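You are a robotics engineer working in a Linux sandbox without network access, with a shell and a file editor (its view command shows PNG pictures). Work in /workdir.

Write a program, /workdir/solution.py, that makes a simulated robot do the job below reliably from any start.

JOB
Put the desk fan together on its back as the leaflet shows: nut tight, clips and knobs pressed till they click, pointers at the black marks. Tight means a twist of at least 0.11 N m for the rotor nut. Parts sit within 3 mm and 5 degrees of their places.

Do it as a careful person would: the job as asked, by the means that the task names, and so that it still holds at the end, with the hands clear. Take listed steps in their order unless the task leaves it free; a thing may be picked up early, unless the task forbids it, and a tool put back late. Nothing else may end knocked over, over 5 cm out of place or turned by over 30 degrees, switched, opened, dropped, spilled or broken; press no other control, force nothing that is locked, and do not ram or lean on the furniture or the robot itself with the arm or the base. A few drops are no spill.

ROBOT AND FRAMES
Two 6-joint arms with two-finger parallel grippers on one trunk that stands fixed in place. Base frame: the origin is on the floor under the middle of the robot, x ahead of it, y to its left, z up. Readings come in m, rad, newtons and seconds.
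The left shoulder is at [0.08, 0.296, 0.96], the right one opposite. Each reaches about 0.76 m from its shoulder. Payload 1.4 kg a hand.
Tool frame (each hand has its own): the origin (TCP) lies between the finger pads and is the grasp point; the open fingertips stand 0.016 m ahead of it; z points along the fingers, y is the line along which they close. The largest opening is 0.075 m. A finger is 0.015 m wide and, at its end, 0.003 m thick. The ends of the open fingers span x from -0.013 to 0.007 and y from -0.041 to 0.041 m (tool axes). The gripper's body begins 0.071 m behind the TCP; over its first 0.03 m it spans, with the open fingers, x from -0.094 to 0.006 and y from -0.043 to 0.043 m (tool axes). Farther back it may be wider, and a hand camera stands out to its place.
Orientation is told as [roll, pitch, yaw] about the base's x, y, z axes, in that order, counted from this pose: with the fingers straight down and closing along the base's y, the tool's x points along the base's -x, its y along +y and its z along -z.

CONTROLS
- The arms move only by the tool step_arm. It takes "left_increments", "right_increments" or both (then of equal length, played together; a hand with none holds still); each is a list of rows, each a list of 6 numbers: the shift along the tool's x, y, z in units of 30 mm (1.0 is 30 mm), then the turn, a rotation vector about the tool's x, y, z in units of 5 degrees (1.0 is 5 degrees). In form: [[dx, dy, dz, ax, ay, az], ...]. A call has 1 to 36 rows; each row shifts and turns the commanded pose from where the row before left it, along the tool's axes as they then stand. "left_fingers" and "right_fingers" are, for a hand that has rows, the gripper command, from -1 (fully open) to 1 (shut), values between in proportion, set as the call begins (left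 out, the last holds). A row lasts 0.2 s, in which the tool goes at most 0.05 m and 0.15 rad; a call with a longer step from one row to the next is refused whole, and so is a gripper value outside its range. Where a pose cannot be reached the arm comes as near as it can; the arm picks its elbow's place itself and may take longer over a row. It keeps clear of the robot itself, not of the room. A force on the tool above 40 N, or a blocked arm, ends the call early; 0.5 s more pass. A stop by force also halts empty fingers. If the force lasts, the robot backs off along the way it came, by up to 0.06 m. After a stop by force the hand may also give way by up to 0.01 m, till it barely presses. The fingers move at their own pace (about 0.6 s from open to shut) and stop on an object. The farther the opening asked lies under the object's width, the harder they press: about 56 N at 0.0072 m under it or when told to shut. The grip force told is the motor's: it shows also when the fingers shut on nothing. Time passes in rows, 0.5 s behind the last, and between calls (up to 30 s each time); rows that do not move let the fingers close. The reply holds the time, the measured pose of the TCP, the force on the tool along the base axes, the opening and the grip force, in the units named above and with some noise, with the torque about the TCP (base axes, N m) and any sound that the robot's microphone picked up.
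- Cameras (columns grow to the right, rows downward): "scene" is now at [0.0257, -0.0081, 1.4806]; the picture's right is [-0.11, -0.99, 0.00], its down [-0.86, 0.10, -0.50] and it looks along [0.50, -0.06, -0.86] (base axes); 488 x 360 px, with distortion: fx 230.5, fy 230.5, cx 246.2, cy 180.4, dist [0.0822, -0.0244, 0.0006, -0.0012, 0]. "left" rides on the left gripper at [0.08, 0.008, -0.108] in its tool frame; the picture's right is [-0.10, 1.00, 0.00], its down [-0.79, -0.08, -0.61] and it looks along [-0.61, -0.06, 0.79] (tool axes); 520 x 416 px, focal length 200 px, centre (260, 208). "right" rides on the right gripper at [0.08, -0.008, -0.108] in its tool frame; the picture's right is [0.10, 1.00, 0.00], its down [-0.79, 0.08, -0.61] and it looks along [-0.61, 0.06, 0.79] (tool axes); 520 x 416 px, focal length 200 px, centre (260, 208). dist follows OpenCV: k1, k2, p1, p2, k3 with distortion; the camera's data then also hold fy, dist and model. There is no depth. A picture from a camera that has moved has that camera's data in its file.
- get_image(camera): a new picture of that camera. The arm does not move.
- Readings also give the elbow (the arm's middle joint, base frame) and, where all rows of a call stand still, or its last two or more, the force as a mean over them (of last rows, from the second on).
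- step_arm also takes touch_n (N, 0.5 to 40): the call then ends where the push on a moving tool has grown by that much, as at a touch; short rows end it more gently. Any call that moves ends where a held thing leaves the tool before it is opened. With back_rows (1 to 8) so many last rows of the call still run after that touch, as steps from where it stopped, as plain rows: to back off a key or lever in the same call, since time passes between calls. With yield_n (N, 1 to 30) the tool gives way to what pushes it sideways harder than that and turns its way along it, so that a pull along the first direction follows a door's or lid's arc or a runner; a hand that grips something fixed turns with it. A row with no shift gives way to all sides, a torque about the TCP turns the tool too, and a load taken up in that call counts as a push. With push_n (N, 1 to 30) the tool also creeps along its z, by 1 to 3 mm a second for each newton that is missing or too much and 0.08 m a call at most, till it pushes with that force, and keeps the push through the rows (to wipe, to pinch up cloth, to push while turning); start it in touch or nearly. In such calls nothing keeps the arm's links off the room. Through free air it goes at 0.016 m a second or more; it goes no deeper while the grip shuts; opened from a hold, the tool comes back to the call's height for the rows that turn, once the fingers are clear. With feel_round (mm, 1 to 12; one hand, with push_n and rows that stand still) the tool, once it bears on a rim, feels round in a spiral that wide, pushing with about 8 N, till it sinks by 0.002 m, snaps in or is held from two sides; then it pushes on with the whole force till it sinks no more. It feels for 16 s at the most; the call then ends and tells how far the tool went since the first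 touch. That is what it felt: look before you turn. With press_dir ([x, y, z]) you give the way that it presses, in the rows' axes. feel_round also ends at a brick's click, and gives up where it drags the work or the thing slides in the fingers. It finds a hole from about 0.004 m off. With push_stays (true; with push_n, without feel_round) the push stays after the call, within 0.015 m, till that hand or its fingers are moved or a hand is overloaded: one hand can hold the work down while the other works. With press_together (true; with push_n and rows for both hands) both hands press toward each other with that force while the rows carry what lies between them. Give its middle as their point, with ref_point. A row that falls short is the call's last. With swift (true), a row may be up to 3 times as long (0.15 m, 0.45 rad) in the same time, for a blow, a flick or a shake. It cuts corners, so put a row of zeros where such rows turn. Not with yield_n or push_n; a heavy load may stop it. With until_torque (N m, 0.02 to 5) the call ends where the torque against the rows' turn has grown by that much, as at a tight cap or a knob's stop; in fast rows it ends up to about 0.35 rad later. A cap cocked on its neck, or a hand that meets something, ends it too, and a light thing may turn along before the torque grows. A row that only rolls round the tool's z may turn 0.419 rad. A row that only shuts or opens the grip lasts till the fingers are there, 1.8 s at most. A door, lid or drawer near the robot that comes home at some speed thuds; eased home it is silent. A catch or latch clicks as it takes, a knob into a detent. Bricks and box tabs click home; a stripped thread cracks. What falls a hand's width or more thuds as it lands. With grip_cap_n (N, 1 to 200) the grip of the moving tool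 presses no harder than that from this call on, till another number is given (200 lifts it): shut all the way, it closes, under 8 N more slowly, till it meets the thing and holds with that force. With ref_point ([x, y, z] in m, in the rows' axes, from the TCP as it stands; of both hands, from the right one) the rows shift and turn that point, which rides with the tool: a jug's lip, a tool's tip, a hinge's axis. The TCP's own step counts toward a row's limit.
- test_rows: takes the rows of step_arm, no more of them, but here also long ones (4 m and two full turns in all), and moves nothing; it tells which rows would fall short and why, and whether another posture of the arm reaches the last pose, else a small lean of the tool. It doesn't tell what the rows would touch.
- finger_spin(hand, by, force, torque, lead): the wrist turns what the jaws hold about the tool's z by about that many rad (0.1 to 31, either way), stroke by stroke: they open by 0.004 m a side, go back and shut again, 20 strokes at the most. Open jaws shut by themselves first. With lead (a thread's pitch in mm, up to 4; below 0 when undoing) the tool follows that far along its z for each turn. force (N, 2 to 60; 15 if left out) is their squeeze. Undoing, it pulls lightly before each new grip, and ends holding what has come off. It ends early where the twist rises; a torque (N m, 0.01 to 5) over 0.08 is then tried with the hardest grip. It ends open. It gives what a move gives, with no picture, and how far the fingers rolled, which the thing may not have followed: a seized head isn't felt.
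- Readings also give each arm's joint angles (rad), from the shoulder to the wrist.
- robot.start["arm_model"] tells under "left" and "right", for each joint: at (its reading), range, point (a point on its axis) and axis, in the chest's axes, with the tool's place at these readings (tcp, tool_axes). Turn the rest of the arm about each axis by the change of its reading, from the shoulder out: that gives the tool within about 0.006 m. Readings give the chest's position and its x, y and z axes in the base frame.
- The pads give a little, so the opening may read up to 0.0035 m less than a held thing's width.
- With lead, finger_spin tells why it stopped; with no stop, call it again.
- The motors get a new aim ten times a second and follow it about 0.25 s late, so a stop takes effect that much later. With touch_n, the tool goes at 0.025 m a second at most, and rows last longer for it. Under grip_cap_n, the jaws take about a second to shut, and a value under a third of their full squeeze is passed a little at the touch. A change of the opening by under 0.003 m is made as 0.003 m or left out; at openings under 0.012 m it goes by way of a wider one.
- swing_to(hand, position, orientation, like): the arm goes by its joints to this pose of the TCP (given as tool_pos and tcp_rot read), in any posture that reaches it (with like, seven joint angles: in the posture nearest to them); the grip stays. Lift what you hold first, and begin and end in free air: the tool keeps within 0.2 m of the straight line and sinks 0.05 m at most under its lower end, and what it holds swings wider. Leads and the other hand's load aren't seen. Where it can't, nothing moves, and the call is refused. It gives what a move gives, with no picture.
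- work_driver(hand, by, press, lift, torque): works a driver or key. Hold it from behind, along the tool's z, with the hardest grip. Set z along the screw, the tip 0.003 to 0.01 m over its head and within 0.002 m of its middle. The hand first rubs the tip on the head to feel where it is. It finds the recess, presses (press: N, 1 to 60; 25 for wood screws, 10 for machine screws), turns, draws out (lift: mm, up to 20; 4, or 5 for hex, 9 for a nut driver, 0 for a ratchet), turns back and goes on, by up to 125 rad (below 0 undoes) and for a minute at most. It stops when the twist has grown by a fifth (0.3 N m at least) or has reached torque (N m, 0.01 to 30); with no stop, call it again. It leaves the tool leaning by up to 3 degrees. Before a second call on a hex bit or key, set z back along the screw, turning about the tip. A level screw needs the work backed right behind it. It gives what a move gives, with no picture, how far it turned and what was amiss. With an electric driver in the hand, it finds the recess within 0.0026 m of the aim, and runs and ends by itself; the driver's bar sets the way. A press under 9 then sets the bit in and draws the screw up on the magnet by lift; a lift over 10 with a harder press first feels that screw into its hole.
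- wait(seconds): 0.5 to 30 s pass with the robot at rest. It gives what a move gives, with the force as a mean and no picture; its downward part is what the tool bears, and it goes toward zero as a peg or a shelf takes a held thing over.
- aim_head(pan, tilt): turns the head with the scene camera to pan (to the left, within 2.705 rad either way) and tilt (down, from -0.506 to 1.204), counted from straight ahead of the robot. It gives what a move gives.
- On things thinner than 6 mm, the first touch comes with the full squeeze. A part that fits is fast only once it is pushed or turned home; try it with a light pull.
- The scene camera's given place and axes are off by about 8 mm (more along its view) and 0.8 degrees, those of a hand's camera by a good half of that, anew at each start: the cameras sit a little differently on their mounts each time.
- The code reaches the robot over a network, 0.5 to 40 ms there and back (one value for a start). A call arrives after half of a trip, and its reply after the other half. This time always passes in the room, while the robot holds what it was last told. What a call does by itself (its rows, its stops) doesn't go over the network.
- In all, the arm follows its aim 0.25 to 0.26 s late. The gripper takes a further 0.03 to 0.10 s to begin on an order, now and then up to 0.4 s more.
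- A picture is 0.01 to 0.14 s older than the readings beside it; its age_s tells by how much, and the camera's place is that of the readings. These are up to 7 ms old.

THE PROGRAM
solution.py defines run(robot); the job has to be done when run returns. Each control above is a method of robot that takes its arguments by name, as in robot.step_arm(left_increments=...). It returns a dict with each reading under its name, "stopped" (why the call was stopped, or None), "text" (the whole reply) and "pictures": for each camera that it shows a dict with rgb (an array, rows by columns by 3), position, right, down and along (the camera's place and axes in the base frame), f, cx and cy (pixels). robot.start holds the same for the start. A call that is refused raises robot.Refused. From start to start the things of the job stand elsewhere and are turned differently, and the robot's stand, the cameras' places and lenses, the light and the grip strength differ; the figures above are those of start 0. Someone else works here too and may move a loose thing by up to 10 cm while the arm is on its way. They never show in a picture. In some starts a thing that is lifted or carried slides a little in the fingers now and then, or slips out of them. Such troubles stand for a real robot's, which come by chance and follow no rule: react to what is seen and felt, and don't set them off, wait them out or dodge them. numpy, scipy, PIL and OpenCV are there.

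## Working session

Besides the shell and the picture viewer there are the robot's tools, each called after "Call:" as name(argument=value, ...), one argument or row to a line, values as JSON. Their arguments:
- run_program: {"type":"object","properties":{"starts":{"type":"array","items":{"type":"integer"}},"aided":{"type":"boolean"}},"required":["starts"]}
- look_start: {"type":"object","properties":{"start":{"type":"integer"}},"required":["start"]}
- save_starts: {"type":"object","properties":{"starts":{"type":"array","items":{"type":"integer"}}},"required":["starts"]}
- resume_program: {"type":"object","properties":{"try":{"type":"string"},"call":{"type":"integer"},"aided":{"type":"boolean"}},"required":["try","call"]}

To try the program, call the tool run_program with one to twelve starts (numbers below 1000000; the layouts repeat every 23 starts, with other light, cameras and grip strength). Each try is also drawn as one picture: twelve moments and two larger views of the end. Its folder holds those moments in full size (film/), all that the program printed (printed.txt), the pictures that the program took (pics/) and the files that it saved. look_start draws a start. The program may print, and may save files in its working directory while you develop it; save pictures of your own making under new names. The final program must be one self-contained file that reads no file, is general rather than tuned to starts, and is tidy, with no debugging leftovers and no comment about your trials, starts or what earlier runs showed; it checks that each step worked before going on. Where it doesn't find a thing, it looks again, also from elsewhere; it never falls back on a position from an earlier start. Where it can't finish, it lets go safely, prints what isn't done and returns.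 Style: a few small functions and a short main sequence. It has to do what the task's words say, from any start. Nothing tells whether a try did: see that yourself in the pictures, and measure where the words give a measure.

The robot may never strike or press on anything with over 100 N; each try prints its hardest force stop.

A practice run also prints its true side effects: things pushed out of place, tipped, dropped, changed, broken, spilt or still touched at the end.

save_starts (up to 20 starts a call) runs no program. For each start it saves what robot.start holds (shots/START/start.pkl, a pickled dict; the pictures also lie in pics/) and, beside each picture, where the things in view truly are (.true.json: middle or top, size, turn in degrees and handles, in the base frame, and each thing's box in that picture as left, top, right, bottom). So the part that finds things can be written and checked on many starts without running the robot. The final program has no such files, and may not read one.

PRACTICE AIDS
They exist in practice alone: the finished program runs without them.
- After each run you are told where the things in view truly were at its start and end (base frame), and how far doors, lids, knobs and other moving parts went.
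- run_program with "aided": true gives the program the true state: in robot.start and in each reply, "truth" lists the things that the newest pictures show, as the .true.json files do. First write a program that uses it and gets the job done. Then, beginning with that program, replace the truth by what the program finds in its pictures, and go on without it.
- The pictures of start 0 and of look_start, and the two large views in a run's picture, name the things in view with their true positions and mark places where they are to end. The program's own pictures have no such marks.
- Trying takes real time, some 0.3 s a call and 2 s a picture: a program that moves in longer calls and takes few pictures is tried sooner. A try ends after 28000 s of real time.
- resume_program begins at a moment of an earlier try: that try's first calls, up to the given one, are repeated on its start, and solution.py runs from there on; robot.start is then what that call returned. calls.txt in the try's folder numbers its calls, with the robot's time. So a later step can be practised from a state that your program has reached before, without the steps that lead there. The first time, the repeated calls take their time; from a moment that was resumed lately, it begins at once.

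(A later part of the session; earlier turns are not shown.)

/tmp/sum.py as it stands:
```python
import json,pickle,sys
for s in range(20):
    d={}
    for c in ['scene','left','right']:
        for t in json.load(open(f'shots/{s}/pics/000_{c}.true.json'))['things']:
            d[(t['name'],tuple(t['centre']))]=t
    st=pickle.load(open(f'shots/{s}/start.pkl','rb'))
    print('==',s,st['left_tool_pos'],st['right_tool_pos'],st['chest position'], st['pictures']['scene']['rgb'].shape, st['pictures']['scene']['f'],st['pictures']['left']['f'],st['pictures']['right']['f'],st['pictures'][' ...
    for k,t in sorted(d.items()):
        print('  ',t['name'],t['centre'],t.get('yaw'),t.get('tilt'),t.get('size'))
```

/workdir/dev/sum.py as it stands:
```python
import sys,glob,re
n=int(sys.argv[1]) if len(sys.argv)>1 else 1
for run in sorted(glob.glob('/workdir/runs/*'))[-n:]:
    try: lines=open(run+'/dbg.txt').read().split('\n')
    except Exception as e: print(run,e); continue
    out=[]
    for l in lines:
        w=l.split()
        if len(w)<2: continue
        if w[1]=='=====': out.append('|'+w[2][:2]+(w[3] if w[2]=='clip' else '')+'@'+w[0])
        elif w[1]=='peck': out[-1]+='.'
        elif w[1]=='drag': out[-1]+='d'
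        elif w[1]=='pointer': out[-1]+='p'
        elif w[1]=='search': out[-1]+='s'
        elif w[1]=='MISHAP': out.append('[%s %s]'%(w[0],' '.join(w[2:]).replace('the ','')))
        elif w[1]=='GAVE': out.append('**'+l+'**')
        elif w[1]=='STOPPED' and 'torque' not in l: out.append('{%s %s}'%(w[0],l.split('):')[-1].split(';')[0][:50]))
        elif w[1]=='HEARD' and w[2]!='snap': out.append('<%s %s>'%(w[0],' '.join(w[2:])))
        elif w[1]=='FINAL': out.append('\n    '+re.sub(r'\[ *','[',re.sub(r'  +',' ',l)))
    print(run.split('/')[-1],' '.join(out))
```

Call:
run_program(
  starts=[0,3,6,13],
  aided=true,
)

```text
start 0: the program ran to its end; ended at 812 s after 561 calls; force stops 0; side effects: none; picture: runs/032_start0/film.png
truly, at the start (base frame, m): fan rotor middle [0.649, 0.261, 0.76], turned -90.0 degrees; front grille middle [0.645, -0.17, 0.758], turned -90.0 degrees; rotor nut middle [0.535, 0.2, 0.755], turned 180.0 degrees; grille clip middle [0.51, -0.1, 0.754], turned 180.0 degrees; grille clip middle [0.495, -0.165, 0.754], turned 180.0 degrees; grille clip middle [0.515, -0.271, 0.752], turned 2.0 degrees; grille clip middle [0.49, 0.26, 0.754], turned 180.0 degrees; speed knob middle [0.535, 0.325, 0.756], turned -55.0 degrees; timer knob middle [0.475, 0.325, 0.756], turned -55.0 degrees; room door lever middle [0.338, -0.634, 1.021], turned to -0.0 degrees (shut 0.0, open 40.0); desk fan case middle [0.595, 0.05, 0.786], turned -90.0 degrees; drying board middle [0.595, 0.05, 0.744], turned -90.0 degrees; yellow t-shirt middle [0.593, 0.51, 0.792], its own corners (two of the hem, then the upper outer ends) [[0.704, 0.535, 0.795], [0.701, 0.46, 0.789], [0.621, 0.443, 0.791], [0.624, 0.573, 0.792]], the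 middle of its top edge [0.705, 0.512, 0.791], 27% lying open
truly, at the end (base frame, m): fan rotor middle [0.524, 0.056, 0.782], turned -60.0 degrees; front grille middle [0.523, 0.06, 0.82], turned -60.0 degrees; rotor nut middle [0.522, 0.059, 0.802], turned -106.0 degrees; grille clip middle [0.451, -0.01, 0.822], turned -150.0 degrees; grille clip middle [0.453, 0.13, 0.822], turned -151.0 degrees; grille clip middle [0.591, -0.012, 0.822], turned 30.0 degrees; grille clip middle [0.593, 0.128, 0.822], turned 162.0 degrees; speed knob middle [0.479, 0.182, 0.824], turned 0.0 degrees; timer knob middle [0.569, 0.181, 0.824], turned -1.0 degrees; room door lever middle [0.338, -0.634, 1.021], turned to -0.0 degrees (shut 0.0, open 40.0); yellow t-shirt middle [0.593, 0.51, 0.792], its own corners (two of the hem, then the upper outer ends) [[0.704, 0.535, 0.795], [0.701, 0.46, 0.789], [0.621, 0.443, 0.791], [0.624, 0.573, 0.792]], the middle of its top edge [0.705, 0.512, 0.791], 27% lying open; desk fan case middle [0.523, 0.084, 0.786], turned -1.0 degrees; folded t-shirt middle [0.613, 0.502, 0.771], turned -89.0 degrees; folded t-shirt middle [0.611, 0.505, 0.75], turned -91.0 degrees
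truly, parts that move: room door lever turns from 0 (shut) to 40 (open) degrees: -0 at the start, -0 to -0 on the way, -0 at the end
done

start 3: the program ran to its end; ended at 890 s after 615 calls; force stops 0; side effects: none; picture: runs/032_start3/film.png
truly, at the start (base frame, m): fan rotor middle [0.649, 0.261, 0.76], turned -90.0 degrees; front grille middle [0.645, -0.17, 0.758], turned -90.0 degrees; rotor nut middle [0.535, 0.2, 0.755], turned 180.0 degrees; grille clip middle [0.51, -0.1, 0.754], turned 180.0 degrees; grille clip middle [0.504, -0.254, 0.754], turned 11.0 degrees; grille clip middle [0.52, -0.34, 0.746], turned 44.0 degrees; grille clip middle [0.49, 0.26, 0.754], turned 180.0 degrees; speed knob middle [0.543, 0.357, 0.756], turned -3.0 degrees; timer knob middle [0.438, 0.345, 0.753], turned -91.0 degrees; room door lever middle [0.338, -0.634, 1.021], turned to -0.0 degrees (shut 0.0, open 40.0); yellow t-shirt middle [0.593, 0.51, 0.792], its own corners (two of the hem, then the upper outer ends) [[0.704, 0.535, 0.795], [0.701, 0.46, 0.789], [0.621, 0.443, 0.791], [0.624, 0.573, 0.792]], the middle of its top edge [0.705, 0.512, 0.791], 27% lying open; desk fan case middle [0.595, 0.05, 0.786], turned -90.0 degrees; drying board middle [0.595, 0.05, 0.744], turned -90.0 degrees
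truly, at the end (base frame, m): fan rotor middle [0.554, 0.046, 0.782], turned 14.0 degrees; front grille middle [0.55, 0.046, 0.82], turned -46.0 degrees; rotor nut middle [0.551, 0.046, 0.802], turned -104.0 degrees; grille clip middle [0.601, 0.132, 0.822], turned 179.0 degrees; grille clip middle [0.465, 0.096, 0.822], turned 68.0 degrees; grille clip middle [0.636, -0.004, 0.822], turned 89.0 degrees; grille clip middle [0.501, -0.039, 0.822], turned -176.0 degrees; speed knob middle [0.476, 0.153, 0.824], turned 15.0 degrees; timer knob middle [0.563, 0.176, 0.824], turned 14.0 degrees; room door lever middle [0.338, -0.634, 1.021], turned to -0.0 degrees (shut 0.0, open 40.0); yellow t-shirt middle [0.593, 0.51, 0.792], its own corners (two of the hem, then the upper outer ends) [[0.704, 0.535, 0.795], [0.701, 0.46, 0.789], [0.621, 0.443, 0.791], [0.624, 0.573, 0.792]], the middle of its top edge [0.705, 0.512, 0.791], 27% lying open; folded t-shirt middle [0.613, 0.502, 0.771], turned -89.0 degrees; desk fan case middle [0.544, 0.07, 0.786], turned 15.0 degrees; folded t-shirt middle [0.611, 0.505, 0.75], turned -91.0 degrees
truly, parts that move: room door lever turns from 0 (shut) to 40 (open) degrees: -0 at the start, -0 to -0 on the way, -0 at the end
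Trying again: the clip isn't where it was.
Trying again: the clip doesn't go on.
done

start 6: the program ran to its end; ended at 814 s after 536 calls; force stops 0; side effects: none; picture: runs/032_start6/film.png
truly, at the start (base frame, m): fan rotor middle [0.649, 0.161, 0.76], turned -90.0 degrees; front grille middle [0.645, -0.27, 0.758], turned -90.0 degrees; rotor nut middle [0.535, 0.1, 0.755], turned -180.0 degrees; grille clip middle [0.51, -0.2, 0.754], turned -180.0 degrees; grille clip middle [0.495, -0.265, 0.754], turned -180.0 degrees; grille clip middle [0.687, -0.433, 0.746], turned 72.0 degrees; grille clip middle [0.49, 0.16, 0.754], turned -180.0 degrees; speed knob middle [0.536, 0.24, 0.756], turned -36.0 degrees; timer knob middle [0.475, 0.225, 0.756], turned -55.0 degrees; desk fan case middle [0.595, -0.05, 0.786], turned -90.0 degrees; drying board middle [0.595, -0.05, 0.744], turned -90.0 degrees; yellow t-shirt middle [0.593, 0.41, 0.792], its own corners (two of the hem, then the upper outer ends) [[0.703, 0.436, 0.795], [0.7, 0.36, 0.789], [0.621, 0.343, 0.791], [0.624, 0.473, 0.792]], the middle of its top edge [0.705, 0.412, 0.791], 27% lying open
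truly, at the end (base frame, m): fan rotor middle [0.512, -0.045, 0.782], turned 4.0 degrees; front grille middle [0.508, -0.044, 0.82], turned -55.0 degrees; rotor nut middle [0.508, -0.044, 0.802], turned -101.0 degrees; grille clip middle [0.432, 0.02, 0.822], turned -146.0 degrees; grille clip middle [0.583, -0.109, 0.822], turned -160.0 degrees; grille clip middle [0.444, -0.12, 0.822], turned 112.0 degrees; grille clip middle [0.572, 0.031, 0.822], turned 167.0 degrees; speed knob middle [0.453, 0.074, 0.824], turned 6.0 degrees; timer knob middle [0.543, 0.081, 0.824], turned 3.0 degrees; yellow t-shirt middle [0.593, 0.41, 0.792], its own corners (two of the hem, then the upper outer ends) [[0.703, 0.436, 0.795], [0.7, 0.36, 0.789], [0.621, 0.343, 0.791], [0.624, 0.473, 0.792]], the middle of its top edge [0.705, 0.412, 0.791], 27% lying open; folded t-shirt middle [0.613, 0.402, 0.771], turned -89.0 degrees; folded t-shirt middle [0.611, 0.405, 0.75], turned -91.0 degrees; desk fan case middle [0.506, -0.02, 0.786], turned 5.0 degrees
truly, parts that move: room door lever turns from 0 (shut) to 40 (open) degrees: -0 at the start, -0 to -0 on the way, -0 at the end
Trying again: the clip isn't where it was.
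Trying again: the case isn't where it was.
done

start 13: the program ran to its end; ended at 794 s after 523 calls; force stops 0; side effects: none; picture: runs/032_start13/film.png
truly, at the start (base frame, m): fan rotor middle [0.649, 0.111, 0.76], turned -90.0 degrees; front grille middle [0.645, -0.32, 0.758], turned -90.0 degrees; rotor nut middle [0.535, 0.05, 0.755], turned 180.0 degrees; grille clip middle [0.51, -0.25, 0.754], turned 180.0 degrees; grille clip middle [0.495, -0.315, 0.754], turned 180.0 degrees; grille clip middle [0.505, -0.407, 0.754], turned 75.0 degrees; grille clip middle [0.49, 0.11, 0.754], turned 180.0 degrees; speed knob middle [0.535, 0.175, 0.756], turned -55.0 degrees; timer knob middle [0.457, 0.183, 0.756], turned -88.0 degrees; desk fan case middle [0.595, -0.1, 0.786], turned -90.0 degrees; drying board middle [0.595, -0.1, 0.744], turned -90.0 degrees
truly, at the end (base frame, m): fan rotor middle [0.526, -0.093, 0.782], turned 10.0 degrees; front grille middle [0.522, -0.093, 0.82], turned -51.0 degrees; rotor nut middle [0.522, -0.093, 0.802], turned -96.0 degrees; grille clip middle [0.442, -0.036, 0.822], turned -138.0 degrees; grille clip middle [0.58, -0.013, 0.822], turned -140.0 degrees; grille clip middle [0.603, -0.151, 0.822], turned 115.0 degrees; grille clip middle [0.465, -0.174, 0.822], turned 163.0 degrees; speed knob middle [0.458, 0.019, 0.824], turned 11.0 degrees; timer knob middle [0.547, 0.034, 0.824], turned 8.0 degrees; yellow t-shirt middle [0.593, 0.36, 0.792], its own corners (two of the hem, then the upper outer ends) [[0.704, 0.385, 0.795], [0.7, 0.31, 0.789], [0.621, 0.293, 0.791], [0.624, 0.423, 0.792]], the middle of its top edge [0.705, 0.362, 0.791], 27% lying open; folded t-shirt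 middle [0.613, 0.352, 0.771], turned -89.0 degrees; folded t-shirt middle [0.611, 0.355, 0.75], turned -91.0 degrees; desk fan case middle [0.518, -0.069, 0.786], turned 10.0 degrees; drying board middle [0.594, -0.1, 0.744], turned -90.0 degrees
truly, parts that move: room door lever turns from 0 (shut) to 40 (open) degrees: -0 at the start, -0 to -0 on the way, -0 at the end
done
```

```bash
cd /workdir; python dev/sum.py 4
```

```text
032_start0 |su@0 |ro@19d. |nu@55. |gr@227d... |cl1@275. |cl2@300.. {331  the arm was blocked} |cl3@337. |cl4@361......... |bl@443..pp |or@492...ppp 
    561 FINAL ro:[-3 -1 0] t0 y-59 nu:[0 1 1] t0 y-105 gr:[1 0 0] t0 y-59 cl:[0 1 0] t0 y163 cl:[0 0 0] t0 y31 cl:[0 1 0] t0 y-150 cl:[0 0 0] t0 y-149 bl:[0 1 0] t0 y1 or:[0 1 0] t0 y0
032_start13 |su@0 |ro@19d. |nu@57.. |gr@258d. |cl1@293. {312  the arm was blocked (hand on something outside)} |cl2@318. |cl3@342. |cl4@366........ {438  the arm was blocked} |bl@444.p |or@470.ppp 
    523 FINAL ro:[0 -4 0] t0 y0 nu:[1 0 1] t0 y-106 gr:[1 0 0] t0 y-61 cl:[-1 -1 0] t0 y-150 cl:[-1 1 0] t0 y105 cl:[1 -1 0] t0 y-148 cl:[1 0 0] t0 y153 bl:[0 -1 0] t0 y1 or:[-1 -1 0] t0 y-2
032_start3 |su@0 |ro@19d. |nu@56..... |gr@256d. |cl1@292 [298 clip isn't where it was]......... [377 clip doesn't go on]. |cl2@413.. {444  the arm was blocked} |cl3@450... |cl4@491ssssssssss. |bl@534.p |or@560.ppp 
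    615 FINAL ro:[-1 -3 0] t0 y-1 nu:[0 -1 1] t0 y-119 gr:[0 0 0] t0 y-61 cl:[0 -1 0] t0 y164 cl:[0 0 0] t0 y74 cl:[1 0 0] t0 y53 cl:[1 0 0] t0 y169 bl:[0 -1 0] t0 y0 or:[0 -1 0] t0 y-1
032_start6 |su@0 |ro@19d. |nu@57. |gr@251d.. |cl1@292.. |cl2@329. |cl3@354. |cl4@378 [381 clip isn't where it was]ssss [410 case isn't where it was]. |bl@446..pp |or@495.pp 
    536 FINAL ro:[0 -4 0] t0 y-1 nu:[1 0 1] t0 y-106 gr:[1 0 0] t0 y-60 cl:[0 0 0] t0 y162 cl:[0 1 0] t0 y-165 cl:[1 0 0] t0 y-151 cl:[1 0 0] t0 y107 bl:[1 0 0] t0 y1 or:[0 -1 0] t0 y-2
```

```bash
cd /workdir && sed -n '/= clip 4/,/= blue/p' runs/032_start0/dbg.txt | cut -c1-130; echo; sed -n '/= clip 4/,/= blue/p' runs/032_start13/dbg.txt | cut -c1-130; echo;  sed -n '/= clip 1/,/= clip 2/p' runs/032_start3/dbg.txt | cut -c1-130
```

```text
361 ===== clip 4
364 pick clip right 0.79 [ 499.9 -103.5  750.     0.    -0.1   -0. ] [-12.  12.]
366   refit True 54 0.84 [-0.   0.4 -0.4 -0.   0.1  0. ]
368   gap 0.0299 [-2.8 -1.7  2.5] [ 0.2 -0.4 -0.6]
371   hold False True 24 25 0.77 [ 0.9 -0.1  0.1  0.  -0.  -0. ]
373   hold False True 21 21 0.68 [ 0.  0.  0.  0. -0. -0.]
378   peck 0 [-0.4 -1.4 -1.5] [1.  2.1 5.9] TRUE [-1  0 -2] t0 y-150
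383   gauge True 17 0.59 [-2.5 -1.   0. ] [-0.2 -0.9 -0. ]
389   peck 1 [ 0.7 -1.4 -2.2] [-1.9 -0.6  3.9] TRUE [-1  1 -2] t1 y-149
395   peck 2 [-0.4  0.7 -0.2] [0.  0.3 5.7] TRUE [-2  3  0] t0 y-149
401   peck 3 [-0.3 -1.8 -1.3] [4.6 3.4 5.2] TRUE [-1  2 -1] t1 y-150
407   peck 4 [ 0.8  0.7 -0.2] [-2.9 -1.8  5.4] TRUE [-2  3  0] t1 y-149
412   gauge True 20 0.69 [-2.5 -3.1 -0.1] [-0.  -0.1  0.1]
418   peck 5 [ 0.3 -0.2 -1.9] [-4.8 -5.1  2.4] TRUE [-1  1 -2] t1 y-150
424   peck 6 [-0.3 -2.3 -1.5] [-1.9 -0.9  3.1] TRUE [-1  1 -2] t1 y-150
430   peck 7 [-0.2  1.7 -0.1] [-3.6 -2.2  2.7] TRUE [-3  4  0] t1 y-149
436   peck 8 [-0.4 -0.3 -6.5] [1.8 0.8 5. ] TRUE [ 0  0 -7] t1 y-149
438 HEARD snap
439   pressed snap [ 2.2  1.8 18.8] [ 0.8 -2.2 -0.8 -0.   0.  -0. ]
443   examine True 40 0.62 [-0.1 -0.1  1.3  0.  -0.   0. ] TRUE [0 0 0] t0 y-149
443 ===== blue knob

366 ===== clip 4
370 pick clip left 1.96 [475.1 111.7 750.    0.    0.1   0. ] [ 0. 32.]
372   refit True 54 0.84 [ 0.2 -0.2 -0.   0.  -0.  -0. ]
374   gap 0.0295 [-1.8  0.7  1.6] [0.4 0.5 0.2]
377   hold False True 36 36 1.0 [ 0.7  0.   1.   0.   0.2 -0. ]
379   hold False True 32 32 0.89 [ 0.1  0.1  0.   0.  -0.  -0. ]
384   peck 0 [-0.7 -0.3 -1.6] [-1.5  2.7  6.1] TRUE [ 0  1 -1] t1 y151
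389   gauge True 30 0.83 [-3.5  4.2 -0.7] [1.2 0.6 0.7]
395   peck 1 [ 0.7  0.3 -1. ] [ 0.8 -1.4  5.1] TRUE [ 0  0 -1] t1 y151
401   peck 2 [ 1.   0.8 -0.9] [ 2.6 -3.2  4.4] TRUE [ 0  1 -1] t1 y151
407   peck 3 [-2.7 -2.3  1.3] [-4.1  5.2  3.3] TRUE [-3  0  1] t1 y151
413   peck 4 [-2.  -1.   1.4] [-1.   1.5  5.4] TRUE [-4  0  1] t1 y151
418   gauge True 30 0.83 [-7.1  0.1  1.3] [-2.4 -1.2 -1.3]
424   peck 5 [ 0.5 -0.2 -0.2] [ 2.1 -2.2  5.1] TRUE [3 1 1] t1 y151
430   peck 6 [-1.  -0.8 -1.5] [ 1.5 -1.1  3.9] TRUE [ 0  1 -1] t1 y152
436   peck 7 [ 4.8  2.2 -6.6] [ 2.1 -1.5  3.8] TRUE [ 1  0 -6] t2 y153
438 STOPPED stopped in row 3 (left hand): the arm was blocked; the commanded pose is now the measured one
438 HEARD snap
440   pressed snap [ 3.1 -2.9  1.2] [ 0.4  0.6 -0.6  0.3 -0.7  0.1]
444   examine True 53 0.83 [ 0.1 -0.1  0.6  0.  -0.   0. ] TRUE [-1 -1  0] t0 y153
444 ===== blue knob

292 ===== clip 1
296 pick clip left 1.49 [495.8 259.  748.4   0.   -0.   -0. ] [ 0. 28.]
298   refit False 12 0.19 [ 0.9  0.5  0.9 -0.   0.   0. ]
298 MISHAP the clip isn't where it was
304 pick clip left 2.91 [ 514.1 -101.1  748.8   -0.     0.1    0. ] [36. 40.]
306   refit True 54 0.84 [ 0.6 -2.7  1.2  0.  -0.  -0. ]
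308   gap 0.0291 [-3.7  5.4  2.2] [3.  0.9 0.3]
311   hold False True 37 37 1.0 [ 0.1 -0.2  0.3  0.  -0.1 -0. ]
313   hold False True 37 37 1.0 [-0.1 -0.1  0.   0.  -0.2 -0. ]
318   peck 0 [-1.5 -0.4 -1.6] [-1.4  0.4  4.9] TRUE [-1  1 -1] t0 y164
323   gauge True 27 0.73 [-4.4 -0.3 -0.1] [0.3 0.4 0.1]
329   peck 1 [-0.  -0.1 -2.1] [-0.3  1.3  3.4] TRUE [ 0  1 -2] t0 y164
335   peck 2 [-0.5  0.2 -1.7] [-2.8  0.3  5.1] TRUE [ 0  1 -2] t0 y164
341   peck 3 [-0.8  0.2 -0.7] [ 2.4 -1.2  4.8] TRUE [ 0  3 -1] t0 y164
347   peck 4 [ 1.3 -0.2 -2.4] [ 1.3 -0.8  3.6] TRUE [ 0  1 -2] t0 y164
352   gauge True 19 0.51 [-5.9  2.2 -2.1] [1.1 4.8 2.1]
358   peck 5 [ 0.2 -1.6  2. ] [-0.2  0.4  3.5] TRUE [-2 -7  1] t1 y163
364   peck 6 [1.5 0.  1.9] [-4.1  1.4  4.6] TRUE [ 0 -3  1] t0 y163
370   peck 7 [-1.7 -1.5  1.9] [-4.8  1.5  4.1] TRUE [-6 -5  1] t0 y163
376   peck 8 [-2.6  0.   2. ] [ 0.8 -1.   4.5] TRUE [-4 -5  1] t1 y163
377 MISHAP the clip doesn't go on
380   hold True True 19 37 1.0 [-2.8  0.5  5.2 -0.   0.3  0.3]
392 pick clip left 1.49 [479.4 272.4 748.2  -0.   -0.1   0. ] [-0. 28.]
394   refit True 58 0.89 [-2.1  0.6 -1.9  0.2  0.1  0. ]
396   gap 0.0291 [0.2 0.  1.9] [-2.8 -0.1 -0.7]
399   hold False True 31 32 1.0 [ 0.  -0.   0.6 -0.   0.2  0. ]
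401   hold False True 31 31 1.0 [-0.1 -0.1  0.2 -0.   0.   0. ]
406   peck 0 [ 0.1 -0.4 -6.8] [-5.8  2.1  4.5] TRUE [-1  1 -6] t0 y165
408 HEARD snap
409   pressed snap [ 0.9 -0.2 18.7] [ 0.4 -0.3 -0.6  0.5 -0.6  0.1]
413   examine True 54 0.84 [ 0.  -0.  -0.1 -0.   0.  -0. ] TRUE [-1  1  0] t0 y165
413 ===== clip 2
```

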